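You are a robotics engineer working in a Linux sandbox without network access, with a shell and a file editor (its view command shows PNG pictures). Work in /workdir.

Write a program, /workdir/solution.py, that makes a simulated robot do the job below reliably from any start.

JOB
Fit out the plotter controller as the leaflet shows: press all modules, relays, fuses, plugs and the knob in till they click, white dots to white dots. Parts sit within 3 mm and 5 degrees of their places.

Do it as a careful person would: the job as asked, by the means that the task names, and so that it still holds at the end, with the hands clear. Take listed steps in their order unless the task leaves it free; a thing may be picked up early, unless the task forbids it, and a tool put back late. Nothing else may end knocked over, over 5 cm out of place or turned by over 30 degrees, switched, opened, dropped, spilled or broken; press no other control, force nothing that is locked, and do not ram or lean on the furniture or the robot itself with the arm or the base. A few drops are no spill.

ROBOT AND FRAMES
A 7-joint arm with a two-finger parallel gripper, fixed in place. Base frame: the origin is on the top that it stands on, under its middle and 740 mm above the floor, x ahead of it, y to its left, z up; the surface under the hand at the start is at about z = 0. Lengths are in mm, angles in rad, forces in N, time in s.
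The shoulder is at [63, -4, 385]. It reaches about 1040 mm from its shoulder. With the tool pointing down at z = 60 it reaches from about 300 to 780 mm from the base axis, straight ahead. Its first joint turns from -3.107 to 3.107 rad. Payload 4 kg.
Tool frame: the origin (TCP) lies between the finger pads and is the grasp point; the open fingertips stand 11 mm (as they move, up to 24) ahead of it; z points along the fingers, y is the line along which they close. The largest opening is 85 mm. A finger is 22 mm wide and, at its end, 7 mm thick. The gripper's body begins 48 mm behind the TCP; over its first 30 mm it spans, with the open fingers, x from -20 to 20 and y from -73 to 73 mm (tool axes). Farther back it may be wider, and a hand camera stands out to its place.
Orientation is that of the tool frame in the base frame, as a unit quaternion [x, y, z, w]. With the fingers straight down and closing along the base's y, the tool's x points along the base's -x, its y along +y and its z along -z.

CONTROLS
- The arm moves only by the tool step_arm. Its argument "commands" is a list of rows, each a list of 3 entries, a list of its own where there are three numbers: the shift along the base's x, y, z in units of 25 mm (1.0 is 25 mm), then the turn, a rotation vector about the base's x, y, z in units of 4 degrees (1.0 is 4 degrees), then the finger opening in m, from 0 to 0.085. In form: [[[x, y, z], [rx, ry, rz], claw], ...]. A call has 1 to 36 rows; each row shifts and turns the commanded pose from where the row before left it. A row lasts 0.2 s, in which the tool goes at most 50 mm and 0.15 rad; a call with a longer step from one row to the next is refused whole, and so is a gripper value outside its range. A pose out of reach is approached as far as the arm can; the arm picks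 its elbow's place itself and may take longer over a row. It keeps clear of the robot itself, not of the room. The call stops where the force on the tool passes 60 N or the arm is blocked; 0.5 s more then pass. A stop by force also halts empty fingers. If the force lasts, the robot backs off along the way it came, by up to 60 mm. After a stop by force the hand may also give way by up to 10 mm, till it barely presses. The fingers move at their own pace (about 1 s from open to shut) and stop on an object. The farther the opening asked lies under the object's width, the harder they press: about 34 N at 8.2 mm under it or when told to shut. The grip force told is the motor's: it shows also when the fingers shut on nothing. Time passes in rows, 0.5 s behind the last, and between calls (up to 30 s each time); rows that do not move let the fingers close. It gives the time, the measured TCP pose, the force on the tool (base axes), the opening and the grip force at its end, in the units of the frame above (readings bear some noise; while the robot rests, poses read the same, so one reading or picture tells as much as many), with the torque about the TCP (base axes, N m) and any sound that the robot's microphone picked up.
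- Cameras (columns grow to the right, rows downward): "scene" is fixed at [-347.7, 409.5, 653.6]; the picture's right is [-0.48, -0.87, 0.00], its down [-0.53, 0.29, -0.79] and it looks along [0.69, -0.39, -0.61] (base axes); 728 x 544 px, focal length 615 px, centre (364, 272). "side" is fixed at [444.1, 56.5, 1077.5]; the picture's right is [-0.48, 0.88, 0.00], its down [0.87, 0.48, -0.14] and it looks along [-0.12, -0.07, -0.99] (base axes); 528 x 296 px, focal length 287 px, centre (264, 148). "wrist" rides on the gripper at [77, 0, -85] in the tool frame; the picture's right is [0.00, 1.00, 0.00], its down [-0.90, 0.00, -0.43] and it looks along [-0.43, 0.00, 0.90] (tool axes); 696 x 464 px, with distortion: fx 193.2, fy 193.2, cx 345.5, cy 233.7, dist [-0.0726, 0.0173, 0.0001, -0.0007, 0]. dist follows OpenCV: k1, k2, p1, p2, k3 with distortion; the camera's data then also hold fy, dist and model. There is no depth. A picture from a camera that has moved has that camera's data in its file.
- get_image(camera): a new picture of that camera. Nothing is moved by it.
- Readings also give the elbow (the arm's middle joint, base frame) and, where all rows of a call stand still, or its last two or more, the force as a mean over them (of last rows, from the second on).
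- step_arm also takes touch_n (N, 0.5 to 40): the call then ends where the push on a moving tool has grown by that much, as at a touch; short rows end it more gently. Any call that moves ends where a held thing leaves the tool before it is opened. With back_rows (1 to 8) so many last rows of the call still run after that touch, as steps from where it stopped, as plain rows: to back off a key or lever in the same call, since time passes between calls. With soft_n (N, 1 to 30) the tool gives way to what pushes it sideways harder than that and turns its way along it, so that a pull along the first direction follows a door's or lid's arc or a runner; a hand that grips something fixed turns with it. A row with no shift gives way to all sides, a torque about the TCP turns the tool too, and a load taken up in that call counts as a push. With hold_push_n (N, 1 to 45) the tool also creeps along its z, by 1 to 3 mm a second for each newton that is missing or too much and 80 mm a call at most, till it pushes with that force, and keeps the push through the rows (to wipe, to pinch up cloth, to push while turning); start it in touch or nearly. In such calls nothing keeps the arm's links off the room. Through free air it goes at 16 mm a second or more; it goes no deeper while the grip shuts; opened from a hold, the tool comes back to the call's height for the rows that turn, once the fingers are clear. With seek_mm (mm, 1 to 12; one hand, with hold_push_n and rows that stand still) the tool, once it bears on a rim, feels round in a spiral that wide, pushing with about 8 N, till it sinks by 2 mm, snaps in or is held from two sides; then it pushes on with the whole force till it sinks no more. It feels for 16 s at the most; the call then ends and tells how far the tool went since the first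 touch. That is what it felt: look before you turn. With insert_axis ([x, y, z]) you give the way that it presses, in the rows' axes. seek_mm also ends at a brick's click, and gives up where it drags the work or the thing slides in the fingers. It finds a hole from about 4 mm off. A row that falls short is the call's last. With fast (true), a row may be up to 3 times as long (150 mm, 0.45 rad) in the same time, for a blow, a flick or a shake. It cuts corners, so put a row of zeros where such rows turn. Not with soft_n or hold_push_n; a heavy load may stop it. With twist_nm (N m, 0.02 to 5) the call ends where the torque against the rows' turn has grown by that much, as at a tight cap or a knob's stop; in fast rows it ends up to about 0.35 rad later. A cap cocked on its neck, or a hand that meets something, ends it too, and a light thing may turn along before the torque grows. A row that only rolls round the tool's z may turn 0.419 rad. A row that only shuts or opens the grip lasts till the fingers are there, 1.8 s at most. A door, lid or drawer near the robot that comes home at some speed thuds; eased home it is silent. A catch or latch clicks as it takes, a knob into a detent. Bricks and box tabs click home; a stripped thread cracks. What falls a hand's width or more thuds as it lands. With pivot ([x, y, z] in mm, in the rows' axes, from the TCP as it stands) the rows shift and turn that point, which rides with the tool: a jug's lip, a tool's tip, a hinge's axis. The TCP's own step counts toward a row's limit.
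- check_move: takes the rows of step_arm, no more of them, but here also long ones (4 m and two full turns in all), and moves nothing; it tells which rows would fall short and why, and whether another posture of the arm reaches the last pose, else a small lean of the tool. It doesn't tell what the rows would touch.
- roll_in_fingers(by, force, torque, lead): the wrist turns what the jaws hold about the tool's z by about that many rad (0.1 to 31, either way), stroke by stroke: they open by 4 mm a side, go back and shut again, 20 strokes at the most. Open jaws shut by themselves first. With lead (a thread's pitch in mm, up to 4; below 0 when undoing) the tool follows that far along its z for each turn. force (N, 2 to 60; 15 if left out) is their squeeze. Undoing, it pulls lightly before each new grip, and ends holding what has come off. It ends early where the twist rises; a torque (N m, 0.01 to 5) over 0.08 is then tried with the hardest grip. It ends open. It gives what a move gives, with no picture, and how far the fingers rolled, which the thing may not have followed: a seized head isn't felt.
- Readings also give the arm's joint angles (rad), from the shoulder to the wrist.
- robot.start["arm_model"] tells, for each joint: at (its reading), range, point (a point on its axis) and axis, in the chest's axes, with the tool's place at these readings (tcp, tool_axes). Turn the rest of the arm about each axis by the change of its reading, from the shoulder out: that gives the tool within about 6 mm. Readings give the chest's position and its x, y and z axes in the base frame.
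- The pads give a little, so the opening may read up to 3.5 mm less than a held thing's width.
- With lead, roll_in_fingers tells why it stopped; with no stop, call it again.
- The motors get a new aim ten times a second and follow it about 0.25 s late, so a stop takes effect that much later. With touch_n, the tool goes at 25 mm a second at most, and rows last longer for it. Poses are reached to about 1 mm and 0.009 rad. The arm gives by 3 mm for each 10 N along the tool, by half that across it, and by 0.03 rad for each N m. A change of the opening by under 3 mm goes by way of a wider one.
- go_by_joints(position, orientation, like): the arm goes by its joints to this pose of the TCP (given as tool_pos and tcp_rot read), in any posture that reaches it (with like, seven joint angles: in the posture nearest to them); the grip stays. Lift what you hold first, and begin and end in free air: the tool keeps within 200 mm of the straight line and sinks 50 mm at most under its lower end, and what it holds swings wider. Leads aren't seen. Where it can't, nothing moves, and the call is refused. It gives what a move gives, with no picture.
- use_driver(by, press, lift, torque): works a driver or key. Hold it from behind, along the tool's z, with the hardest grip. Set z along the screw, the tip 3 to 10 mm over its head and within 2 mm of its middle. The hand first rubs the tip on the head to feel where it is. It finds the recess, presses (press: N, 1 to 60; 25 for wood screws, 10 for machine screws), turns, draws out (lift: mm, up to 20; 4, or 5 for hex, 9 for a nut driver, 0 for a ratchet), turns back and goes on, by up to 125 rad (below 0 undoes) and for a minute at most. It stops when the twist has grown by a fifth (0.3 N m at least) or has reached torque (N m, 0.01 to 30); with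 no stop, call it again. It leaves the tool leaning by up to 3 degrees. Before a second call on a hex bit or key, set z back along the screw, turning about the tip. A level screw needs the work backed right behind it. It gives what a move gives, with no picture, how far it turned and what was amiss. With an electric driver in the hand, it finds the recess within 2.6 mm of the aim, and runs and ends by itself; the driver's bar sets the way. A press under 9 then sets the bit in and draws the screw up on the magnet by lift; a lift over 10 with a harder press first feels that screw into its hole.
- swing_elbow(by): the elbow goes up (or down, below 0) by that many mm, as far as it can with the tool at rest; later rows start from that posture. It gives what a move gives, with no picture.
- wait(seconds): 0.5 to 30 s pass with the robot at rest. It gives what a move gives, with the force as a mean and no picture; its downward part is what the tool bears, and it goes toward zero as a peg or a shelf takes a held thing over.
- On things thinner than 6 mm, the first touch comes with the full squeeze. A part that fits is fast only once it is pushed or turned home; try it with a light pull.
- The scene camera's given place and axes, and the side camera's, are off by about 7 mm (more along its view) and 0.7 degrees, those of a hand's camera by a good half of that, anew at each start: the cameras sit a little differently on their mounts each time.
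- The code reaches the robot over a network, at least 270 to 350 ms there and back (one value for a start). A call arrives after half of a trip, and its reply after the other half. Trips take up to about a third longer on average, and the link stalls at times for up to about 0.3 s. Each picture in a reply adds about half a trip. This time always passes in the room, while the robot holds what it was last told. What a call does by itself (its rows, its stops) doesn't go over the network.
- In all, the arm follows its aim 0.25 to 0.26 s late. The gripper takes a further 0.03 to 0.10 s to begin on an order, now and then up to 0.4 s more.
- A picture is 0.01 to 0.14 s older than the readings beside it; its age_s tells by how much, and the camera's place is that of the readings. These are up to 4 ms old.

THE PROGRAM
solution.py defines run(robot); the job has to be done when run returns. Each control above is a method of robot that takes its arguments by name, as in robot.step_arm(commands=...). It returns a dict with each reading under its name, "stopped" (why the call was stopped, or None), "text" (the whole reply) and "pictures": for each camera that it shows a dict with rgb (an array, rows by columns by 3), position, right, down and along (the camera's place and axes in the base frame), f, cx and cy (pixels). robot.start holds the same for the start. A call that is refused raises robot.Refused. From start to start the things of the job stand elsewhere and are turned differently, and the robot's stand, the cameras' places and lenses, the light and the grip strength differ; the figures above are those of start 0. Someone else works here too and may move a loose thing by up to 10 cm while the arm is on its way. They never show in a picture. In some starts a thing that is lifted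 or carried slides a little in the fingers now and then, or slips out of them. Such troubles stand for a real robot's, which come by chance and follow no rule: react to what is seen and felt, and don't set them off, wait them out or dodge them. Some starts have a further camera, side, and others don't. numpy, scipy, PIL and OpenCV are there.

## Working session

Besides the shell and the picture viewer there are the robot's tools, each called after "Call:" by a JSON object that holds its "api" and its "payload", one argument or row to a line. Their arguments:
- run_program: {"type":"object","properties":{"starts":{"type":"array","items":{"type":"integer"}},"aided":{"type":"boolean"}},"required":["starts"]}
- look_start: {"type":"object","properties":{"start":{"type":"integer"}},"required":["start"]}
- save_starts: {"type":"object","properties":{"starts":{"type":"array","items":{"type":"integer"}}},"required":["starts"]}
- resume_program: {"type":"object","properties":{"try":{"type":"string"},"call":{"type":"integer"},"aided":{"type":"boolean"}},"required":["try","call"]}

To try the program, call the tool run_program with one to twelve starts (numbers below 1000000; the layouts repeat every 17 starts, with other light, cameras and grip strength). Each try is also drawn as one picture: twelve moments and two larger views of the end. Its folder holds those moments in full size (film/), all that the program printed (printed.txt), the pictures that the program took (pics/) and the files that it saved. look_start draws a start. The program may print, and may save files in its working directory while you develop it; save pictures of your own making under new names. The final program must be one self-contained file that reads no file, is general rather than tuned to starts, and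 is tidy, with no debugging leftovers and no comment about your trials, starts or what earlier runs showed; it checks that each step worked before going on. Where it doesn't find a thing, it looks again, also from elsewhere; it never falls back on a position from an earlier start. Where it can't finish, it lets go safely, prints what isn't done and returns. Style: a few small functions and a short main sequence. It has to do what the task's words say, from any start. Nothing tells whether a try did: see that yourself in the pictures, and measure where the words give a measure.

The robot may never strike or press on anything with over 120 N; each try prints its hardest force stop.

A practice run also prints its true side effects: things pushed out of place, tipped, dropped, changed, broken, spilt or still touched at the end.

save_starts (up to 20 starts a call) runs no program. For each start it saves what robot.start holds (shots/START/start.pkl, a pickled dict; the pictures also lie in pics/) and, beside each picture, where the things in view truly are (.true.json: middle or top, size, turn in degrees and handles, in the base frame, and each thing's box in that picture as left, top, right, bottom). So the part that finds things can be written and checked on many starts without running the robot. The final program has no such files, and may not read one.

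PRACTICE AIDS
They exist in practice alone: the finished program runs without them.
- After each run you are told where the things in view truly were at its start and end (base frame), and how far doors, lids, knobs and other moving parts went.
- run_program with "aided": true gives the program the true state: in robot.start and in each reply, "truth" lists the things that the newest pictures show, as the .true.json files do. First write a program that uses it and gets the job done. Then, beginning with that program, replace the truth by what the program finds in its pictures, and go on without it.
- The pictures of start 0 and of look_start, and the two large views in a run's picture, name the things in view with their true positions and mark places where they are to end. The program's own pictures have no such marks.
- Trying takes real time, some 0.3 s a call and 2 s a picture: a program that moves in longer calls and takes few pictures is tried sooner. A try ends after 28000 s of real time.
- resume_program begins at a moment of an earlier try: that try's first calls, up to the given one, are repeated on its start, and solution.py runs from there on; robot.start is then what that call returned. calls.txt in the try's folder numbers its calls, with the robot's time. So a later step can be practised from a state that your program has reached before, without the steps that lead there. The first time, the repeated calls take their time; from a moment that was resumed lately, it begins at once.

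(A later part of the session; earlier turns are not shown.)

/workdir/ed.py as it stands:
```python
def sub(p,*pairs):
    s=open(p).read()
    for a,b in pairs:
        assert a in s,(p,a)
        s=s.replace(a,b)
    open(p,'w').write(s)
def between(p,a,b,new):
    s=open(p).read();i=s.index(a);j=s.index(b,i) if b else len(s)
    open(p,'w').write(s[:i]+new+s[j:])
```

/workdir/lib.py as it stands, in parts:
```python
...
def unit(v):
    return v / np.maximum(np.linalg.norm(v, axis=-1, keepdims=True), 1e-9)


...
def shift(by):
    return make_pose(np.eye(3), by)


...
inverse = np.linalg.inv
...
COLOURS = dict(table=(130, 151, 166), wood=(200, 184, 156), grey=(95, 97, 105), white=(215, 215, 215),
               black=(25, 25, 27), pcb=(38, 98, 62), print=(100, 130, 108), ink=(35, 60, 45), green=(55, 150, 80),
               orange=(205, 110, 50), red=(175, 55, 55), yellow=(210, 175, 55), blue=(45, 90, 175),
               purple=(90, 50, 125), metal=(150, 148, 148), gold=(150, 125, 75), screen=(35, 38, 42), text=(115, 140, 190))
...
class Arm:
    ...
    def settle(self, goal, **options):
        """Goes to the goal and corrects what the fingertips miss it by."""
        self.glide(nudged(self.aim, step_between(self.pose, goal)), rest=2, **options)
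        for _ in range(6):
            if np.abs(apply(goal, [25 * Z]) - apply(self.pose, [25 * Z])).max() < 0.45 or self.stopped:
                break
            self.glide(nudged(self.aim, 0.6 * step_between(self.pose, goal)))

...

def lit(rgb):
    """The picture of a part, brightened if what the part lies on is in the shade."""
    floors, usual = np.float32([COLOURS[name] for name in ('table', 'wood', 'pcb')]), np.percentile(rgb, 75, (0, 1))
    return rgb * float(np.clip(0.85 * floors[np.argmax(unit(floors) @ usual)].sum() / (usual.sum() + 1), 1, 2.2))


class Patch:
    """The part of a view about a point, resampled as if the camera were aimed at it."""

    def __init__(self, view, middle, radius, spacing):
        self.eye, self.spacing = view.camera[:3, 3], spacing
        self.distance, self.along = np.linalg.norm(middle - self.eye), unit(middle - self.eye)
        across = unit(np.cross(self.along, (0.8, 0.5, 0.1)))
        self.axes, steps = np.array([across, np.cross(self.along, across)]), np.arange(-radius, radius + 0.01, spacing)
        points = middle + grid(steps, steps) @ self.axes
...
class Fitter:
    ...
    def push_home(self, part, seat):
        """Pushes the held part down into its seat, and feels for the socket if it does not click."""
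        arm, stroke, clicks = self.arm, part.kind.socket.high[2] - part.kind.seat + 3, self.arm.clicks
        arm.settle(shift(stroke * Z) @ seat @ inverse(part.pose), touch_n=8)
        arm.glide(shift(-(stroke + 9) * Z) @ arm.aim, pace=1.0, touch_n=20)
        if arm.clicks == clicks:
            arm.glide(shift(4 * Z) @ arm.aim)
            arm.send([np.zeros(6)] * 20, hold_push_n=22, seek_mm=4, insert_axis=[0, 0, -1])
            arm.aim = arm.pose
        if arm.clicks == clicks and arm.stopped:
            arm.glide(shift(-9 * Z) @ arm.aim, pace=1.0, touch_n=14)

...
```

View /workdir/tmp/a.png

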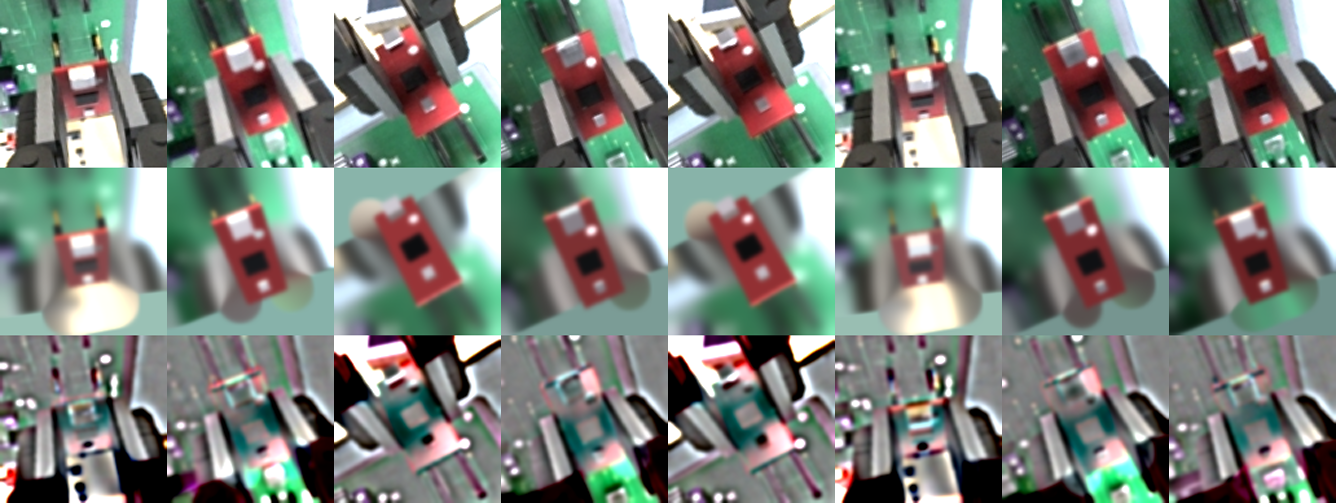

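```bash
cd /workdir; export OMP_NUM_THREADS=1 OPENBLAS_NUM_THREADS=1; cat > p.py <<'EOF'
from ed import *
between('src/e_fit.py','def lit(rgb):','class Patch:','''def lit(rgb):
    """The picture of a part, brightened if what the part lies on is in the shade."""
    floors = np.float32([COLOURS[name] for name in ('table', 'wood', 'pcb')])
    floor = floors[np.argmax(unit(floors) @ np.median(rgb, (0, 1)))]
    return rgb * float(np.clip(0.85 * floor.sum() / (np.percentile(rgb.sum(2), 75) + 1), 1, 2.2))


''')
sub('src/i_job.py',("""        arm.settle(shift(stroke * Z) @ seat @ inverse(part.pose), touch_n=8)
""","""        inward = -0.5 * unit(seat[:3, 3])  # The arm gives outward as it pushes.
        arm.settle(shift(stroke * Z + inward) @ seat @ inverse(part.pose), touch_n=8)
"""))
EOF
python3 p.py; python3 build.py; grep -n -A9 "^def lit" lib.py
F="c['run']>=21 and ((c['true'] and (best3(c)['m']<.55 or best3(c)['mid'][2]>24)) or (not c['true'] and c['colour']=='black' and best3(c)['m']>.4)) and not (c['s']==2008 and 130<c['shots'][0]<240)"
(timeout 570 python3 ev3.py 0 "$F" > tmp/e0.txt &); timeout 570 python3 ev3.py 1 "$F" > tmp/e1.txt; sleep 15; cat tmp/e0.txt tmp/e1.txt | sort -k4,4 -s | paste - - -d'|'
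```

```text
723:def lit(rgb):
724-    """The picture of a part, brightened if what the part lies on is in the shade."""
725-    floors = np.float32([COLOURS[name] for name in ('table', 'wood', 'pcb')])
726-    floor = floors[np.argmax(unit(floors) @ np.median(rgb, (0, 1)))]
727-    return rgb * float(np.clip(0.85 * floor.sum() / (np.percentile(rgb.sum(2), 75) + 1), 1, 2.2))
728-
729-
730-class Patch:
731-    """The part of a view about a point, resampled as if the camera were aimed at it."""
732-
21 1008 61 display 0.59>0.39 L 3>3 -- knob[  98. -109.   -5.]|22 1001 83 display 0.53>0.63 L 4>5 -- display[476.  -8.   2.]
22 1001 132 display 0.51>0.38 L 3>0 -- knob[616.  70.   3.]|22 1009 64 display 0.41>0.41 L 1>6 -- display[ 654. -390.    2.]
22 1001 137 display 0.44>0.26 L 4>0 -- display[655. 104.   8.]|22 1025 66 display 0.52>0.54 L 0>3 -- knob[  97. -108.   -3.]
21 1015 40 driver 0.36>0.73 L 15>18 d 0.1 y -0 u 0.0|21 1015 122 driver 0.35>0.78 L 16>20 d 0.2 y -0 u 0.0
21 1015 156 driver 0.39>0.58 L 9>12 d 0.1 y 0 u 0.0|22 1029 37 driver 0.41>0.74 L 13>13 d 0.1 y 0 u 0.0
22 1032 43 driver 0.22>0.60 L 10>11 d 0.3 y -1 u 0.0|22 1032 104 driver 0.26>0.64 L 9>9 d 0.1 y -0 u 0.0
23 2007 40 driver 0.52>0.61 L 8>10 d 0.3 y 1 u 0.0|23 2008 41 driver 0.19>0.62 L 7>13 d 0.1 y 1 u 0.0
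23 2008 112 driver 0.47>0.70 L 8>12 d 0.0 y 1 u 0.0|23 2008 128 driver 0.43>0.69 L 9>10 d 0.2 y 1 u 0.0
21 1012 34 driver 0.52>0.52 L 9>6 d 0.1 y -0 u 0.0|21 1015 98 driver 0.38>0.81 L 16>17 d 0.2 y 0 u 0.0
21 1015 146 driver 0.35>0.80 L 16>18 d 0.1 y 0 u 0.0|22 1029 107 driver 0.51>0.66 L 9>9 d 0.2 y -0 u 0.0
23 2001 43 driver 0.46>0.56 L 10>13 d 0.1 y 0 u 0.0|23 2007 90 driver 0.50>0.69 L 9>15 d 0.3 y 0 u 0.0
23 2008 97 driver 0.50>0.71 L 12>19 d 0.1 y 0 u 0.0|23 2008 121 driver 0.26>0.74 L 10>11 d 0.0 y 0 u 0.0
21 1008 70 knob 0.66>0.63 L 1>0 -- knob[ 232. -205.    7.]|23 2006 85 knob 0.42>0.49 L 2>0 -- knob[ 70. -90.   8.]
21 1005 171 knob 0.74>0.75 L 0>2 -- knob[358. 536.   9.]|21 1008 64 knob 0.59>0.51 L 5>7 -- knob[ 169. -161.    1.]
22 1001 78 knob 0.49>0.55 L 0>1 -- knob[ 234. -205.    4.]|22 1001 88 knob 0.47>0.56 L 2>7 -- knob[ 182. -259.    8.]
22 1032 69 knob 0.50>0.49 L 35>36 -- knob[ 851. -231.    6.]|23 2006 75 knob 0.58>0.55 L 0>2 -- knob[ 443. -111.    8.]
23 2006 90 knob 0.42>0.45 L 0>4 -- knob[ 585. -143.    8.]|21 1000 105 red fuse 0.81>0.30 L 10>5 d 25.6 y -8 u 0.0
23 2001 60 relay 0.48>0.76 L 1>3 d 0.2 y 2 u 0.0|23 2008 259 yellow fuse 0.72>0.11 L 32>0 d 25.9 y -80 u 0.0
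23 2008 244 yellow fuse 0.46>0.72 L 2>9 d 0.2 y -1 u 0.0|
```

```bash
cd /workdir; sed -n '/++ fitted display/,$p' runs/023_start2008/log.txt | sed 's/; the commanded.*//; s/the force on the tool changed by as much as was asked/touch/; s/ t[0-9]*\/[0-9]*//; s/q \[[^]]*\]//' | grep -vE "go_b|shot" | cut -c1-170 | head -60
```

```text
++ fitted display
== relay [159.7 239.7   7.4] yaw -7.4 up [1. 0. 0.] m 0.73 lead 3.9
  grasp True 2 None 0.7
  grasp False 24 None 0.3
  grasp False 52 ('18.6', array([-1.,  0., -0.]), array([-3.5 ,  0.  , 14.15])) 0.1
>> pick relay
    #1212 step d [0. 0. 0.] g26.1  -> [292.5, 417.4, 98.8] F [-0.06, -0.08, -0.07] w 25.9 0.0
    #1214 step d [ -2.43  -5.96 -20.06] g26.1 {'touch_n': 6} -> [156.6, 239.7, 51.4] F [-0.3, -0.1, -0.5] w 25.9 0.1
  confirm [-0.31 -0.05]
    #1216 step d [ -0.42   0.34 -23.4 ] g26.1 {'touch_n': 6} -> [157.4, 239.4, 28.4] F [-0.22, -0.1, 0.36] w 25.9 0.1
    #1217 step d [-0.73  0.38 -0.24] g26.1  -> [156.8, 240.3, 28.5] F [0.4, 0.1, -0.5] w 25.9 0.1
    #1218 step d [-0.37 -0.16 -0.3 ] g26.1  -> [155.8, 240.3, 28.3] F [0.7, -0.6, 0.2] w 25.9 0.1
    #1219 step d [0. 0. 0.] g0.0  -> [155.8, 240.1, 28.3] F [0.03, 0.33, 0.09] w 19.2 25.7
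    #1220 step d [0. 0. 6.] g0.0  -> [155.8, 240.1, 34.2] F [-0.15, 0.01, 0.11] w 19.2 25.5
    #1221 step d [ 0.  0. 39.] g0.0  -> [155.2, 239.2, 74.3] F [-0.9, -0.2, 0.9] w 19.2 25.6
  held [-3.58  0.   20.86]
>> put
    #1224 step d [ -0.04   0.26 -36.39] g0.0 {'touch_n': 6} -> [163.4, 469.4, 50.0] F [0.1, 0.7, 0.8] w 19.2 25.5 stopped in row 4: touch
    #1225 step d [  0.   0. -14.] g0.0 {'touch_n': 2.5} -> [163.8, 469.2, 50.0] F [0.1, 0.3, 0.3] w 19.2 25.7 stopped in row 4: touch
    #1226 step d [0. 0. 0.] g25.7  -> [163.8, 469.2, 50.0] F [-0.19, -0.29, 0.18] w 26.1 0.1
    #1227 step d [ 0.  0. 45.] g25.7  -> [163.3, 468.3, 94.9] F [0.2, -0.8, -0.2] w 26.1 0.0
    #1228 step d [0. 0. 0.] g85.0  -> [163.2, 468.2, 94.6] F [0.06, 0.09, -0.1] w 84.7 0.0
>> near [175.71 476.     7.45]
  trays [0. 0. 0.] [0. 0. 0.] 0.0
>> inspect blue [168. 470.  20.]
  rec 3 relay [164.6 469.6  26.6] yaw -149.0 up [-0.04  0.04  1.  ] m 0.71 lead 0.2 3.0 
  rec 4 relay [164.6 469.6  26.7] yaw -148.8 up [-0.03  0.05  1.  ] m 0.69 lead 0.4 3.7 
  rec 5 relay [164.5 469.5  26.7] yaw -149.1 up [-0.01  0.05  1.  ] m 0.71 lead 2.1 4.6 
== relay [361.8  11.6  10.9] yaw -124.5 up [0. 0. 1.] m 0.58 lead 16.9
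  grasp True 2 ('14.9', array([-0., -0., -1.]), array([-0.  , -0.  , 12.05])) 0.0
>> pick relay
    #1250 step d [0. 0. 0.] g22.4  -> [162.1, 459.1, 70.6] F [-0.02, 0.01, 0.15] w 22.5 0.0
    #1253 step d [  0.     0.   -20.25] g22.4 {'touch_n': 6} -> [362.2, 11.1, 60.6] F [-0.5, -0.3, 0.2] w 22.5 0.0
  confirm [-0.01 -0.04]
    #1255 step d [ -0.38   0.49 -24.39] g22.4 {'touch_n': 6} -> [361.4, 12.3, 35.9] F [-0.25, 0.35, -0.03] w 22.5 0.1
    #1256 step d [ 0.25 -0.43  0.18] g22.4  -> [361.9, 12.2, 36.0] F [0.1, 0.5, -0.5] w 22.5 0.1
    #1257 step d [-0.05 -0.37  0.12] g22.4  -> [361.4, 12.3, 35.9] F [-1.2, 0.0, -0.7] w 22.5 0.0
    #1258 step d [ 0.25 -0.43  0.18] g22.4  -> [362.4, 10.8, 36.8] F [0.3, 0.1, 0.8] w 22.5 0.1
    #1259 step d [-0.35  0.47 -0.36] g22.4  -> [362.3, 10.9, 36.8] F [-0.7, 0.4, -0.4] w 22.5 0.0
    #1260 step d [-0.29  0.41 -0.36] g22.4  -> [361.5, 11.6, 35.7] F [0.3, -0.9, -0.4] w 22.5 0.0
    #1261 step d [ 0.19 -0.01  0.3 ] g22.4  -> [361.6, 11.6, 35.8] F [0.6, -0.8, -0.6] w 22.5 0.1
    #1262 step d [0. 0. 0.] g0.0  -> [361.7, 11.8, 36.8] F [0.16, 0.12, 0.2] w 15.2 25.7
    #1263 step d [0. 0. 6.] g0.0  -> [361.4, 11.9, 42.1] F [-0.02, -0.16, 0.17] w 15.2 25.7
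    #1264 step d [ 0.  0. 39.] g0.0  -> [360.9, 11.4, 81.6] F [-1.0, -0.5, -0.5] w 15.2 25.9
  held [ 0.26 -0.   25.89]
>> press relay
  marks 16 [ 0.27  0.25 -0.02]
    #1267 step d [  0.04  -0.29 -35.7 ] g0.0 {'touch_n': 8} -> [291.1, 311.1, 68.0] F [0.12, -0.02, -0.52] w 15.2 26.0
    #1268 step d [-0.22  0.61 -0.06] g0.0  -> [291.2, 311.2, 68.0] F [0.0, 0.2, 0.2] w 15.2 25.6
    #1269 step d [-0.28  0.55 -0.06] g0.0  -> [290.5, 312.2, 67.8] F [0.0, 0.2, -0.4] w 15.2 26.3
    #1270 step d [  0.    0.  -17.8] g0.0 {'touch_n': 20} -> [290.5, 312.2, 59.4] F [-0.3, -0.1, 0.9] w 15.2 25.6 heard: snap stopped in row 18: touch
    #1271 step d [0. 0. 0.] g21.7  -> [290.5, 312.1, 59.4] F [-0.06, 0.09, 0.18] w 21.7 0.2
    #1272 step d [ 0.  0. 45.] g21.7  -> [291.1, 313.0, 103.6] F [0.8, -0.4, -0.5] w 21.2 0.1
++ fitted relay
== relay [164.5 469.5  26.7] yaw -149.1 up [-0.01  0.05  1.  ] m 0.71 lead 2.1
  grasp False 21 ('14.9', array([ 0.,  0., -1.]), array([0.  , 0.  , 5.75])) 0.2
>> pick relay
    #1273 step d [0. 0. 0.] g22.4  -> [290.9, 312.9, 103.2] F [0.02, 0.21, -0.12] w 22.5 0.1
    #1275 step d [  0.    -0.   -20.25] g22.4 {'touch_n': 6} -> [164.1, 469.9, 69.6] F [0.3, -0.1, -1.9] w 22.5 0.0
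  confirm [-0.05  0.02]
```

```bash
cd /workdir && ls && wc -l src/*.py && cat mk.sh chk.sh mt.sh build.py
```

```text
ba.py
body.py
build.py
chk.sh
dcase.py
dev
devlib.py
dump.py
e.py
ed.py
ev1.py
ev2.py
ev3.py
ev4.py
fitdim.py
geo.py
insp.py
kin.py
lib.py
mc.py
mc2.py
mc3.py
mk.sh
mkinsp.py
mkknown.py
mkworld.py
mkworld2.py
mock.py
mock2.py
mont.py
mt.sh
p.py
pics
prof.py
runs
shots
solution.py
src
st.py
start0
t1.py
t10.py
t11.py
t12.py
t13.py
t14.py
t15.py
t2.py
t3.py
t4.py
t5.py
t6.py
t7.py
t8.py
t9.py
tmp
viz.py
  191 src/a_base.py
  123 src/b_things.py
  245 src/c_arm.py
  133 src/d_see.py
  136 src/e_fit.py
  182 src/f_parts.py
  240 src/g_bench.py
  175 src/h_grasp.py
  206 src/i_job.py
 1631 total
python3 build.py dev/hooks.py dev/trace.py
for d in runs/$1_*; do echo "== $d $(grep -c '^++' $d/log.txt) $(tail -1 $d/log.txt)"; grep '^!!' $d/log.txt | uniq -c; grep -c "blocked" $d/log.txt | grep -v '^0'; done
# usage: sh mt.sh START...   (mock test, two at a time)
export OMP_NUM_THREADS=1 OPENBLAS_NUM_THREADS=1; sh mk.sh
echo "$@" | xargs -n1 -P2 sh -c 'timeout 560 python3 mock.py $0 2>&1 | tail -7; echo "start $0 fitted $(grep -c "^++" tmp/mock$0/log.txt)"; grep "^!!" tmp/mock$0/log.txt | uniq -c | head -12'
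import glob,sys
def source(extra=()):
    return ''.join(open(f).read() for f in sorted(glob.glob('/workdir/src/*.py'))+list(extra))
if __name__=='__main__':
    open('/workdir/lib.py','w').write(source())
    open('/workdir/solution.py','w').write(source(sys.argv[1:]).rstrip()+'\n')
```

```bash
cd /workdir && cat src/a_base.py src/b_things.py src/c_arm.py
```

```text
"""Fits out the plotter controller: finds each part, stands it up if need be, and presses it into its socket.

Lengths are in mm, forces in N and angles in degrees, except for joint angles. A pose is a 4 x 4 matrix.
"""
import contextlib
import copy
import functools
import itertools
from dataclasses import dataclass, field

import cv2
import numpy as np
from scipy import ndimage
from scipy.optimize import least_squares
from scipy.spatial.transform import Rotation

X, Y, Z = np.eye(3)


class Setback(Exception):
    """A step did not work out; the caller looks again and tries anew."""


class NoWay(Setback):
    """The arm cannot get there."""


# ---------------------------------------------------------------- geometry

def unit(v):
    return v / np.maximum(np.linalg.norm(v, axis=-1, keepdims=True), 1e-9)


def make_pose(axes, origin):
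    axes, origin = np.asarray(axes, float), np.asarray(origin, float)
    pose = np.zeros(np.broadcast_shapes(axes.shape[:-2], origin.shape[:-1]) + (4, 4))
    pose[..., :3, :3], pose[..., :3, 3], pose[..., 3, 3] = axes, origin, 1
    return pose


def shift(by):
    return make_pose(np.eye(3), by)


def turn(axis, degrees=1.0):
    vectors = np.radians(degrees)[..., None] * np.asarray(axis, float)
    axes = Rotation.from_rotvec(vectors.reshape(-1, 3)).as_matrix()
    return make_pose(axes.reshape(vectors.shape + (3,)), np.zeros(3))


def flat_pose(place):
    """The pose on the table for (x, y, yaw)."""
    place = np.asarray(place, float)
    return shift(place * (1, 1, 0)) @ turn(Z, place[..., 2])


def nudged(pose, step):
    """The pose shifted by step[:3] and turned about its own origin by step[3:], both in base axes."""
    return make_pose(turn(step[3:])[:3, :3] @ pose[:3, :3], pose[:3, 3] + step[:3])


def step_between(start, goal):
    spin = Rotation.from_matrix(goal[:3, :3] @ start[:3, :3].T).as_rotvec(degrees=True)
    return np.r_[goal[:3, 3] - start[:3, 3], spin]


def apply(pose, points):
    return np.asarray(points, float) @ np.swapaxes(pose[..., :3, :3], -1, -2) + pose[..., None, :3, 3]


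def heading(v):
    return np.degrees(np.arctan2(v[..., 1], v[..., 0]))


def grid(*axes):
    return np.stack(np.meshgrid(*axes, indexing='ij'), -1).reshape(-1, len(axes)).astype(float)


inverse = np.linalg.inv


def heights(poses, halves):
    """The lowest and highest levels of boxes."""
    reach = (np.abs(poses[..., 2, :3]) * halves).sum(-1)
    return poses[..., 2, 3] - reach, poses[..., 2, 3] + reach


@dataclass
class Boxes:
    """Oriented boxes, for telling what would touch what."""
    poses: np.ndarray
    halves: np.ndarray

    def __add__(self, other):
        return Boxes(np.concatenate([self.poses, other.poses]), np.concatenate([self.halves, other.halves]))

    def above(self, level):
        """The boxes that reach above the level."""
        tall = heights(self.poses, self.halves)[1] > level
        return Boxes(self.poses[tall], self.halves[tall])

    def distances(self, points):
        """From each point to each box."""
        planes, points = np.float32(inverse(self.poses)).transpose(1, 2, 0), np.float32(points)
        outside = np.array([np.abs(points @ plane[:3] + plane[3]) - half for plane, half in zip(planes, np.float32(self.halves.T))])
        return np.sqrt((np.maximum(outside, 0) ** 2).sum(0)) + np.minimum(outside.max(0), 0)

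    def leave_sight(self, target, eyes):
        """For each eye, whether the boxes leave it a free view of the target."""
        return self.distances(target + np.linspace(0.3, 1, 15)[:, None, None] * (eyes - target)).min((0, 2)) > 8

    def gaps(self, movers, poses, limit):
        """For each pose of the movers, their least gap to these boxes, up to the limit."""
        if len(poses) > 400:
            return np.concatenate([self.gaps(movers, half, limit) for half in np.array_split(poses, 2)])
        placed = poses[:, None] @ movers.poses
        near = self.distances(placed[..., :3, 3]) < np.linalg.norm(movers.halves, axis=1)[:, None] + limit
        near &= heights(placed, movers.halves)[0][..., None] < heights(self.poses, self.halves)[1] + limit
        pose, mover, box = np.nonzero(near)
        relative = inverse(self.poses)[box] @ placed[pose, mover]
        own = np.swapaxes(relative[:, :3, :3], 1, 2)
        axes = np.concatenate([np.broadcast_to(np.eye(3), own.shape), own]
                              + [unit(np.cross(own, edge) + 1e-6) for edge in (X, Y, Z)], 1)
        apart = (np.abs(axes @ relative[:, :3, 3:]) - np.abs(axes) @ self.halves[box, :, None]
                 - np.abs(axes @ relative[:, :3, :3]) @ movers.halves[mover, :, None])
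        least = np.full(len(poses), float(limit))
        np.minimum.at(least, pose, apart[..., 0].max(1, initial=-np.inf))
        return least


def box(material, x, y, z, round_about=-1):
    """A solid; each span is (from, to) or a half width about zero. It is a cylinder if given an axis."""
    spans = [span if isinstance(span, tuple) else (-span, span) for span in (x, y, z)]
    return material, np.sort(spans), round_about


def about(middle, half):
    return middle - half, middle + half


def ring(material, x, y, half_x, half_y, wall, z):
    return ([box(material, about(x + side * (half_x - wall / 2), wall / 2), about(y, half_y), z) for side in (-1, 1)]
            + [box(material, about(x, half_x), about(y + side * (half_y - wall / 2), wall / 2), z) for side in (-1, 1)])


def disc(material, x, y, radius, z):
    return box(material, about(x, radius), about(y, radius), z, 2)


class Model:
    """A rigid thing made of boxes and cylinders."""

    def __init__(self, solids):
        names, spans, round_about = zip(*solids)
        self.solids, self.spans, self.round_about = solids, np.array(spans, float), np.array(round_about)
        self.materials, self.made_of = np.unique(names, return_inverse=True)
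        self.low, self.high = self.spans[..., 0].min(0), self.spans[..., 1].max(0)
        self.middle, self.radius = (self.low + self.high) / 2, np.linalg.norm(self.high - self.low) / 2

    def shifted(self, by):
        return [(name, spans + np.array(by)[:, None], axis) for name, spans, axis in self.solids]

    def boxes(self, pose=np.eye(4), margin=0.0):
        return Boxes(pose @ shift(self.spans.mean(2)), np.ptp(self.spans, axis=2) / 2 + margin)

    def hull(self, pose=np.eye(4), margin=0.0):
        return Boxes(pose @ shift([self.middle]), np.array([(self.high - self.low) / 2 + margin]))

    def lowest(self, pose):
        boxes = self.boxes(pose)
        return heights(boxes.poses, boxes.halves)[0].min()

    def cast(self, origin, rays):
        """For unit rays from one point: how far they go, and the face hit (3 * material + axis; -1 for none)."""
        rays, ends = np.float32(rays + 1e-7), np.float32(self.spans - origin[:, None])
        grazing = (ends[..., 0] * ends[..., 1]).sum(1)
        solid, ray = np.nonzero(ends.mean(2) @ rays.T > np.where(grazing > 0, np.abs(grazing) ** 0.5, -np.inf)[:, None])
        (low, high), ways = ends.T.take(solid, 2), rays.T.take(ray, 1)
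        enter, leave = np.minimum(low / ways, high / ways), np.maximum(low / ways, high / ways)
        for axis in set(self.round_about) - {-1}:
            across = np.ix_([axis - 1, axis - 2], self.round_about[solid] == axis)
            (u, v), (du, dv) = (low[across] + high[across]) / 2, ways[across]
            inside = (du * du + dv * dv) * (high[across][0] - u) ** 2 - (u * dv - v * du) ** 2
            root = np.sign(inside) * np.sqrt(np.abs(inside))
            enter[across], leave[across] = ((u * du + v * dv + side * root) / (du * du + dv * dv) for side in (-1, 1))
        reach = enter.max(0)
        hits = np.flatnonzero((reach < leave.min(0)) & (reach > 0))
        hits = hits[np.argsort(-reach[hits])]
        depth, face = np.full(len(rays), np.inf, np.float32), np.full(len(rays), -1)
        depth[ray[hits]], face[ray[hits]] = reach[hits], 3 * self.made_of[solid[hits]] + enter[:, hits].argmax(0)
        return depth, face

# ---------------------------------------------------------------- what the things look like

COLOURS = dict(table=(130, 151, 166), wood=(200, 184, 156), grey=(95, 97, 105), white=(215, 215, 215),
               black=(25, 25, 27), pcb=(38, 98, 62), print=(100, 130, 108), ink=(35, 60, 45), green=(55, 150, 80),
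               orange=(205, 110, 50), red=(175, 55, 55), yellow=(210, 175, 55), blue=(45, 90, 175),
               purple=(90, 50, 125), metal=(150, 148, 148), gold=(150, 125, 75), screen=(35, 38, 42), text=(115, 140, 190))
COLOURS.update({'dark ' + name: 0.75 * np.array(COLOURS[name]) for name in ('green', 'orange')})

LEAFLET_LEAN = turn(X, 60)
LEAFLET = Model([box('white', 210, (0, 300), (-2, 0))]
                + [box(name, x, y, (0, 0.1)) for name, x, y in (
                    ('ink', (-190, -115), (198, 238)), ('ink', (-78, 26), (22, 77)), ('ink', (77, 176), (12, 79)),
                    ('print', (-86, -14), (195, 232)), ('print', (2, 66), (184, 216)), ('print', (114, 190), (195, 235)),
                    ('print', (-200, -132), (99, 150)), ('print', (-65, 182), (99, 161)), ('print', (-200, -101), (10, 75)))])
LEAFLET_STAND = Model([box('white', 210, (3, 155), (0, 3))])
BIN = Model([box('white', (-305, -x), (y, 462), (z, 78)) for x, y, z in ((0, 22, 30), (9, 9, 30), (22, 0, 30), (8, 22, 0))]
            + [box('contents', (-305, -45), (50, 462), (78, 140))])
BIN_SIGHT = Model([box('white', (-6, 0), (0, 462), (0, 75)), box('white', (-150, 0), (0, 6), (0, 75)),
                   box('table', (-5, 22), (-40, 440), (-1, 0)), box('table', (-100, 22), (-40, 5), (-1, 0))])
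WALLS = Model([box('wall', (-500, 1300), (480, 700), (0, 1500)), box('wall', (1070, 1300), (-600, 700), (0, 1500))])
TABLE = Model([box('table', 2000, 2000, (-50, 0))])
SURVEY = np.array([(130 + 240 * i, -200 + 140 * side * (-1) ** i, 0) for i in range(4) for side in (1, -1)])

TRAY_TOP = 9.0
TRAY_SIGHT = Model([box('wood', 115, 120, (0, TRAY_TOP)), box('table', 145, 165, (-1, 0))])
TRAY_PLACES = shift([-262 * X, 262 * X])
NESTS = ([(x, 78.5, 10.4, 13, 3) for x in (-78, -26, 26, 78)] + [(-55, -5, 22, 11.7, 3), (46, -5, 16.2, 15, 3)],
         [(x, 78.5, 13, 7, 5) for x in (-78, -26, 26, 78)] + [(-78, 5, 10.5, 7, 5)]
         + [(x, 5, 11.6, 4.7, 6.3) for x in (-10, 50.5)] + [(x, -70, 9.3, 10.8, 4) for x in (-70, -10)])
TRAYS = [Model([box('wood', 115, 120, (0, TRAY_TOP))]
               + [wall for *nest, height in nests for wall in ring('grey', *nest, 2.5, (TRAY_TOP, TRAY_TOP + height))])
         for nests in NESTS]


@dataclass(eq=False)
class Kind:
    """A kind of part, with its origin amid the tips of its pins.

    Fitted, it has the board's axes and its origin lies seat above the circuit board. Spins are the turns about its z
    that leave it the same, and rests the (roll, pitch) in which it can lie. A match under least_match may be chance.
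    """
    name: str
    colour: str
    model: Model
    socket: Model
    places: list
    seat: float
    spins: tuple = (0,)
    rests: tuple = ((0, 0), (90, 0), (-90, 0), (0, 90), (0, -90), (180, 0))
    more_handles: tuple = ()
    least_match: float = 0.38


def pins(xs, ys, length):
    return [box('gold', about(x, 0.35), about(y, 0.35), (0, length)) for x in xs for y in ys]


def row(count, pitch=2.54):
    return (np.arange(count) - (count - 1) / 2) * pitch


def plug(name, colour, poles, places):
    half = 2.5 * poles
    return Kind(name, colour, Model(
        [box(colour, half, 6, (7.9, 22)), box('dark ' + colour, half - 1.5, 3, (0, 7.9))]
        + [disc('black', x, 1, 1.65, (21, 22.02)) for x in row(poles, 5.08)]
        + [box('metal', about(x, 1.9), (-6.02, -5), about(16, 1.9), 1) for x in row(poles, 5.08)]),
        Model(ring(colour, 0, 0, half + 0.9, 4.85, 1.5, (0, 10))), places, 2.9)


def fuse(colour, place):
    return Kind(colour + ' fuse', colour, Model(
        [box(colour, 9.4, 2.4, (6.6, 18.7))] + [box('metal', about(x, 2.4), 0.4, (0, 6.6)) for x in (-4.65, 4.65)]),
        Model([box('black', 9.15, 2.45, (0, 9.2)), box(colour, 13.6, 6.5, (0, 0.02))]), [place], 3.2, (0, 180), ((90, 0),))


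MOTOR_PLUG = plug('motor plug', 'green', 4, [(x, 54) for x in (-80, -38, 4, 46)])
POWER_PLUG = plug('power plug', 'orange', 3, [(86, 54)])
DRIVER = Kind('driver', 'purple', Model(
    [box('metal', 6, (-4, 9), (10.3, 21.8)), box('purple', 7.5, 10.15, (8.6, 10.3)),
     disc('white', -3.1, -7.5, 1.9, (10, 10.32)), disc('white', 3.6, -7.6, 1.4, (10, 11.3))]
    + [box('grey', about(x, 0.85), (-4.02, 9.02), (14, 21.82)) for x in row(4, 2.75)]
    + [box('black', about(x, 1.15), 10.1, (6.1, 8.6)) for x in (-6.35, 6.35)] + pins((-6.35, 6.35), row(8), 6.1)),
    Model([box('black', about(x, 1.85), 10.8, (0, 8.2)) for x in (-6.35, 6.35)]
          + [disc('black', 0, 3, 2.8, (0, 7.5)), disc('white', -3, -14.7, 2.3, (0, 0.02))]),
    [(x, 10) for x in (-80, -38, 4, 46)], 2.1, rests=((0, 0), (-96, 0), (118, 0), (0, 98), (0, -98), (180, 0)),
    more_handles=(box('edges', 7.5, 10.15, (7, 10.3)),), least_match=0.24)
PROCESSOR = Kind('processor', 'red', Model(
    [box('red', 22.4, 8.9, (12.7, 14.3)), box('metal', (-22.9, -15.4), 3.7, (14.3, 18.3)),
     disc('white', -11, -5, 1.95, (14, 14.32)), box('metal', about(14.4, 2.2), 2, (14.3, 15.8)),
     box('black', about(1.4, 4.5), 4.5, (14.3, 15.3))]
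    + [box('black', 18.8, about(y, 1.25), (6.6, 12.7)) for y in (-7.62, 7.62)] + pins(row(15), (-7.62, 7.62), 6.6)),
    Model([box('black', 19.6, about(y, 1.85), (0, 8.1)) for y in (-7.62, 7.62)] + [disc('white', -11, -13.5, 2.3, (0, 0.02))]),
    [(-76, -42)], 1.9, more_handles=(box('edges', 18.8, 8.9, (6.6, 14.3)),))
DISPLAY = Kind('display', 'black', Model(
    [box('grey', 19.8, 13.7, (6, 15.9)), box('screen', 17, (-7, 10.8), (15, 15.92)), disc('white', -14.2, -10.4, 1.9, (15, 15.92))]
    + pins(row(10), [11], 6) + pins(row(4), [-11], 6)),
    Model([box('black', 13.2, about(11, 1.95), (0, 8.1)), box('black', 5.6, about(-11, 1.95), (0, 8.1)),
           disc('white', -14, -18, 2.3, (0, 0.02))]), [(-18, -42)], 2.4)
RELAY = Kind('relay', 'blue', Model(
    [box('blue', 7.45, 9.3, (6.5, 21.8)), box('white', 7, (5.2, 8.2), (21, 21.82)), box('text', 5.2, (-2.6, -0.4), (21, 21.82))]
    + pins(row(5), [6.5], 6.5) + pins(row(2), [-6.5], 6.5)),
    Model([box('black', 6.95, about(6.5, 1.95), (0, 8.1)), box('black', 3.15, about(-6.5, 1.95), (0, 8.1)),
           box('white', 7.6, about(12, 1.55), (0, 0.02))]), [(56, -44), (88, -44)], 2.3)
KNOB = Kind('knob', 'black', Model([disc('black', 0, 0, 9.1, (0, 15.9)), disc('metal', 0, 0, 8, (15, 16.1))]),
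            Model([box('metal', 5.5, 5.5, (0, 6)), disc('metal', 0, 0, 4.3, (6, 10)), disc('metal', 0, 0, 2.9, (10, 22))]),
            [(25, -44)], 12, tuple(range(0, 360, 15)), ((0, 0), (90, 0), (180, 0)))
LEAFLET_ORDER = (MOTOR_PLUG, POWER_PLUG, DRIVER, fuse('yellow', (86, -10)), fuse('red', (86, 22)),
                 PROCESSOR, DISPLAY, RELAY, KNOB)

PCB = 20.0
BOARD_BASE = Model([box('grey', 115, 80, (0, 10)), box('pcb', 105, 70, (10, PCB))])
BOARD = Model(BOARD_BASE.solids + [solid for kind in LEAFLET_ORDER for place in kind.places
                                   for solid in kind.socket.shifted((*place, PCB))])
BOARD_SIGHTS = [(x, y, PCB) for x, y in ((-70, 40), (70, 40), (70, -40), (-70, -40), (0, 0))]
DOTS = [(x, -4.7, PCB, 2.3) for x in (-83, -41, 1, 43)] + [(-32, -59.9, PCB, 2.3)]
SCREWS = [(x, y, PCB + 0.9, 2.5) for x in (-100, 100) for y in (-65, 65)]
VIAS = [(x, y, PCB, 0.8) for x, y in (
    (-87.3, 39.3), (-43.6, 41.6), (19.1, 40.6), (7.8, 31.3), (34.5, 33.8), (56.9, 40.8), (-67.6, -12), (-56.8, -1.3),
    (-19.8, -5), (3.6, -27.7), (5.7, -33.9), (5.4, -43.1), (-46.3, -48.9), (45, -24.3), (60.7, -14.8), (-97, -27.7),
    (-65.3, 11.1), (-63.7, 20.8))]
MARKS = np.array(DOTS + SCREWS + VIAS)

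# ---------------------------------------------------------------- the arm and its hand

SHOULDER, UPPER_ARM, FOREARM, WRIST_TO_TCP = np.array([60, 0, 384.8]), 420.8, 314.4, 309.5
CAMERA_MOUNT = shift((76.9, 0, -84.7)) @ turn(Y, -25.5) @ turn(Z, 90)
POINTING_DOWN = turn(Y, 180)
STAND = Model([box('plate', (-90, 120), (-128, 212), (70, 100)), box('foot', (-95, 105), 95, (0, 70)),
               box('column', about(60, 45), 45, (100, 300)), box('pole', about(-52, 30), about(172, 30), (100, 1500)),
               box('flange', about(-52, 44), about(172, 44), (100, 115)), box('head', about(-52, 90), about(172, 90), (790, 1500))])
TRUNK = Model([box('room for the shoulder', about(60, 85), 85, (130, 480))]).boxes()


def tip_reach(opening):
    """How far the fingertips stand ahead of the TCP."""
    return np.sqrt(57.15 ** 2 - (opening / 2 - 5.2) ** 2) - 32.95


def hand_model(opening, sweep=0.0):
    """The pads exactly, the rest with room to spare, while the fingers open further by sweep."""
    tip, inner = tip_reach(opening), (opening + sweep) / 2
    solids = [box(name, width, (side * opening / 2, side * (inner + thick)), (tip - back, tip - front))
              for name, width, thick, back, front in (('pad', 11, 7, 38, 0), ('finger', 11, 15, 42, 6),
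                                                      ('knuckle', 17, 34, 62, 38)) for side in (-1, 1)]
    solids += [box('links', width, min(inner + out, 77), (-100, tip - front))
               for width, out, front in ((22, 20, 54), (17, 46, 56), (17, 58, 72))]
    return Model(solids + [box('body', 41, 43, (-215, -92)), box('connector', (-59, -30), 24, (-128, -76)),
                           box('camera', (38, 103), 18, (-128, -76)), box('sensor', (30, 84), 54, (-168, -124))])


def wrist_of(poses):
    """From the shoulder to the wrist, for each pose of the tool."""
    return poses[:, :3, 3] - WRIST_TO_TCP * poses[:, :3, 2] - SHOULDER


class Kinematics:
    def __init__(self, start):
        model = start['arm_model']
        chest = np.array(start['chest position'])
        self.rest, self.axes = np.array(model['at']), unit(np.array(model['axis']))
        self.points, self.limits = np.array(model['point']) + chest, np.array(model['range'])
        self.limits[0, 1] = 2.1  # The arm cannot get past the pole beside it.
        self.tool = make_pose(Rotation.from_matrix(np.transpose(model['tool_axes'])).as_matrix(), model['tcp'] + chest)

    def forward(self, joints):
        """The tool's pose and the joints' places for each row of joint angles."""
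        chain, places = np.eye(4), []
        for point, axis, angle in zip(self.points, self.axes, np.degrees(joints - self.rest).T):
            chain = chain @ shift(point) @ turn(axis, angle) @ shift(-point)
            places.append(apply(chain, [point])[:, 0])
        return chain @ self.tool, np.stack(places, 1)

    @staticmethod
    def backward(poses, swivel, flipped):
        """Joint angles with the elbow swung out by swivel, leaving aside the links' small sideways offsets."""
        def euler(m, near):
            angles = np.stack([np.arctan2(m[:, 1, 2], m[:, 0, 2]), np.arccos(np.clip(m[:, 2, 2], -1, 1)),
                               np.arctan2(m[:, 2, 1], -m[:, 2, 0])], 1)
            other = np.cos(angles[:, 0] - near) < 0
            angles[other] = angles[other] * (1, -1, 1) + (np.pi, 0, np.pi)
            return (angles + np.pi) % (2 * np.pi) - np.pi

        wrist = wrist_of(poses)
        span, bearing = np.linalg.norm(wrist, axis=1), heading(wrist)
        bend = np.arccos(np.clip((span ** 2 - UPPER_ARM ** 2 - FOREARM ** 2) / (2 * UPPER_ARM * FOREARM), -1, 1))
        lean = np.arccos(wrist[:, 2] / span) - np.arctan2(FOREARM * np.sin(bend), UPPER_ARM + FOREARM * np.cos(bend))
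        upper = turn(unit(wrist), swivel) @ turn(Z, bearing) @ turn(Y, np.degrees(lean))
        hand = np.swapaxes(upper @ turn(Y, np.degrees(bend)), 1, 2) @ poses @ turn(Z, 180)
        return np.c_[euler(upper, np.radians(bearing)) * (1, 1, -1), bend, euler(hand, np.pi * flipped) * (-1, 1, -1)]

    def pulled(self, joints, pose):
        """The posture near these joint angles that comes closest to the pose."""
        for _ in range(12):
            here, *moved = self.forward(joints + np.r_[np.zeros((1, 7)), 1e-3 * np.eye(7)])[0]
            weights = np.repeat((1, 5), 3)
            slopes = np.transpose([step_between(here, there) * weights for there in moved]) * 1e3
            step = slopes.T @ np.linalg.solve(slopes @ slopes.T + 400 * np.eye(6), step_between(here, pose) * weights)
            joints = np.clip(joints + step / max(1, 4 * np.abs(step).max()), *(self.limits + (0.06, -0.06)).T)
            joints[3] = max(joints[3], 0.3)
        return joints

    def slack(self, joints):
        """How far the tightest joint is from its end, or the elbow from being stretched."""
        room = np.minimum(joints - self.limits[:, 0], self.limits[:, 1] - joints)
        room[..., 3] = np.minimum(2 * room[..., 3], joints[..., 3] - 0.25)
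        return room.min(-1)

    @staticmethod
    def link_gaps(places, obstacles):
        """How far the links stay from the obstacles, and the wrist from the shoulder."""
        share = np.linspace(0.2, 1, 7)[:, None, None]
        beads = np.concatenate([places[:, a] + share * (places[:, b] - places[:, a]) for a, b in ((1, 3), (3, 5), (5, 6))])
        column = SHOULDER * (1, 1, 0) + np.clip(beads[13:, :, 2:], 100, SHOULDER[2]) * Z
        return np.minimum(obstacles.above(50).distances(beads).min((0, 2)) - 52, np.linalg.norm(beads[13:] - column, axis=2).min(0) - 115)

    def postures(self, paths, obstacles, current):
        """For each path of poses, the cost of the best posture along it (inf for none) and its first joint angles."""
        costs, chosen = np.full(len(paths), np.inf), np.zeros((len(paths), 7))
        if not len(paths):
            return costs, chosen
        for swivel, flipped in itertools.product((0, 12, -12, 25, -25, 40, -40, 55, -55, 70, -70), (0, 1)):
            joints = self.backward(paths.reshape(-1, 4, 4), swivel, flipped).reshape(len(paths), -1, 7)
            slack = self.slack(joints).min(1)
            nimble = np.hypot(np.sin(joints[..., 5]), 0.5 * np.cos(joints[..., 4])).min(1)
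            cost = (abs(swivel) / 40 + 0.05 * np.abs(joints[:, 0] - current).max(1) + 3 * np.maximum(np.abs(joints[:, 0, 4]) - 1.8, 0)
                    + 5 * np.maximum(0.3 - slack, 0) + 5 * np.maximum(0.35 - nimble, 0))
            smooth = np.abs(np.diff(joints, axis=1)).max((1, 2), initial=0) < 0.7
            rows = np.flatnonzero((slack > 0.08) & smooth & (cost < costs))
            if len(rows):
                gaps = self.link_gaps(self.forward(joints[rows].reshape(-1, 7))[1], obstacles)
                rows = rows[gaps.reshape(len(rows), -1).min(1) > 15]
                costs[rows], chosen[rows] = cost[rows], joints[rows, 0]
        return costs, chosen

    def waypoints(self, start, goal):
        """The start, the goal, and postures that may be of use on the way."""
        nodes = [start, goal]
        line = np.linspace(start, goal, 5)
        poses = self.forward(line)[0]
        for joints, pose in zip(line[::4], poses[::4]):
            outward = unit((pose[:3, 3] - SHOULDER) * (1, 1, 0))
            ways = np.array([(0, 40), (0, 110), (0, 260), (70, 0), (-70, 20), (120, 120), (-120, 120)]) @ (outward, Z)
            for by in (*ways, -90 * pose[:3, 2]):
                nodes.append(self.pulled(joints, shift(by) @ pose))
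            nodes += [np.r_[np.radians(heading(outward)), 0.1, 0, 1.5, other[4:]] for other in (start, goal)]
        nodes += [np.r_[0.7 * joints[0], joints[1:]] for joints in nodes]
        poses[:, :3, 3] = np.linspace(poses[0, :3, 3], poses[-1, :3, 3], 5) + 25 * Z
        return np.array(nodes + [self.pulled(joints, pose) for joints, pose in zip(line[1:-1], poses[1:-1])])

    def route(self, start, goal, hand, obstacles):
        """Postures from start to goal such that turning the joints evenly between them touches nothing."""
        def gaps(joints):
            poses, places = self.forward(joints)
            return np.minimum((obstacles + TRUNK).gaps(hand, poses, 18), self.link_gaps(places, obstacles) + 8)

        nodes = self.waypoints(start, goal)
        tools = self.forward(np.linspace(nodes[:, None], nodes, 3).reshape(-1, 7))[0][:, :3, 3].reshape(3, len(nodes), -1, 3)
        lengths = 0.3 + np.linalg.norm(nodes[:, None] - nodes, axis=2) + np.linalg.norm(np.diff(tools, axis=0), axis=3).sum(0) / 120
        needed = np.full(len(nodes), 17.0)
        needed[:2] = gaps(nodes[:2]) - 2
        reached, queue = {}, [(0.0, [0])]
        while queue and 1 not in reached:
            queue.sort(key=lambda entry: -entry[0] - (entry[1][-1] != 1) * lengths[entry[1][-1], 1])
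            length, path = queue.pop()
            a, b = ([0] + path)[-2:]
            if b in reached:
                continue
            share = np.linspace(0, 1, int(9 * lengths[a, b]))
            if (gaps(nodes[a] + share[:, None] * (nodes[b] - nodes[a])) >= min(needed[a], needed[b])).all():
                reached[b] = path
                queue += [(length + lengths[b, c], path + [c]) for c in range(len(nodes)) if c not in reached]
        if 1 not in reached:
            raise NoWay('no free way for the arm')
        return [joints for a, b in itertools.pairwise(nodes[reached[1]]) for joints in self.legs(a, b)]

    def legs(self, start, goal):
        """Splits a joint move until the tool neither strays far from the straight line nor sinks."""
        way = self.forward(np.linspace(start, goal, 15))[0][:, :3, 3]
        if np.abs(way - np.linspace(way[0], way[-1], 15)).max() < 110 and way[:, 2].min() > way[[0, -1], 2].min() - 30:
            return [goal]
        return self.legs(start, (start + goal) / 2) + self.legs((start + goal) / 2, goal)


class Arm:
    """Moves the robot and keeps its newest readings. The pose of a held part is given in the tool's frame."""

    def __init__(self, robot):
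        self.robot, self.kinematics = robot, Kinematics(robot.start)
        self.mount, self.gains, self.held, self.clicks = CAMERA_MOUNT, np.ones(3), None, 0
        self.read(robot.start)
        self.aim, self.asked = self.pose, min(self.opening, 85.0)

    def read(self, reply):
        self.pose = make_pose(Rotation.from_quat(reply['tcp_rot']).as_matrix(), reply['tool_pos'])
        self.joints, self.opening = np.array(reply['joint angles']), reply['grip_width']
        self.force = np.array(reply.get('mean force', reply['ft_force']))
        self.stopped = reply['stopped']
        self.clicks += sum(line.startswith('heard') and ('snap' in line or 'click' in line) for line in reply['text'].splitlines())
        if self.stopped:
            self.aim = self.pose
        if self.held and (self.opening < 2.5 or 'left the tool' in (self.stopped or '')):
            name, self.held = self.held.kind.name, None
            raise Setback(f'the {name} slipped out of the fingers')

    def send(self, steps, **options):
        rows = [[(step[:3] / 25).tolist(), (step[3:] / 4).tolist(), float(self.asked) / 1000] for step in steps]
        self.read(self.robot.step_arm(commands=rows, **options))

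    def glide(self, goal, pace=12.0, rest=1, **options):
        """Goes straight to the goal, by pace mm a row."""
        step = step_between(self.aim, goal)
        count = int(min(max(np.linalg.norm(step[:3]) / pace, np.linalg.norm(step[3:]) / 4), 34 - rest)) + 1
        self.aim = goal
        self.send([step / count] * count + [np.zeros(6)] * rest, **options)

    def settle(self, goal, **options):
        """Goes to the goal and corrects what the fingertips miss it by."""
        self.glide(nudged(self.aim, step_between(self.pose, goal)), rest=2, **options)
        for _ in range(6):
            if np.abs(apply(goal, [25 * Z]) - apply(self.pose, [25 * Z])).max() < 0.45 or self.stopped:
                break
            self.glide(nudged(self.aim, 0.6 * step_between(self.pose, goal)))

    def set_fingers(self, opening):
        self.asked = np.clip(opening, 0, 85)
        self.send([np.zeros(6)] * 3)

    def hand(self):
        boxes = hand_model(self.opening).boxes()
        return boxes + self.held.kind.model.hull(self.held.pose) if self.held else boxes

    def swing(self, joints):
        """Turns the joints evenly to these angles; if that is refused, leads the tool the same way and returns False."""
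        count = int(min(12 * np.abs(joints - self.joints).sum() + 2, 37))
        way = self.kinematics.forward(np.linspace(self.joints, joints, count))[0]
        self.aim = way[-1]
        try:
            self.read(self.robot.go_by_joints(position=self.aim[:3, 3].tolist(), like=joints.tolist(),
                                              orientation=Rotation.from_matrix(self.aim[:3, :3]).as_quat().tolist()))
            return True
        except self.robot.Refused:
            with contextlib.suppress(self.robot.Refused):
                self.send([step_between(*pair) for pair in itertools.pairwise(way)], touch_n=10)
            self.aim = self.pose
            return False

    def travel(self, pose, joints, obstacles):
        """Goes round the obstacles to the pose, in about that posture."""
        goal = self.kinematics.pulled(joints, pose)
        for _ in range(3):
            for joints in self.kinematics.route(self.joints, goal, self.hand(), obstacles):
                before = self.joints
                arrived = self.swing(joints)
                if self.stopped or np.linalg.norm(self.force) > 8:
                    self.swing(before)
                    raise Setback('the arm met something on its way')
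                if not arrived:
                    break
            else:
                return
        raise NoWay('the robot refuses to go there')

    def look(self):
        picture = self.robot.get_image(camera='wrist')['pictures']['wrist']
        return View({**picture, 'rgb': picture['rgb'] * self.gains}, self.opening, self.mount, self.joints)
```

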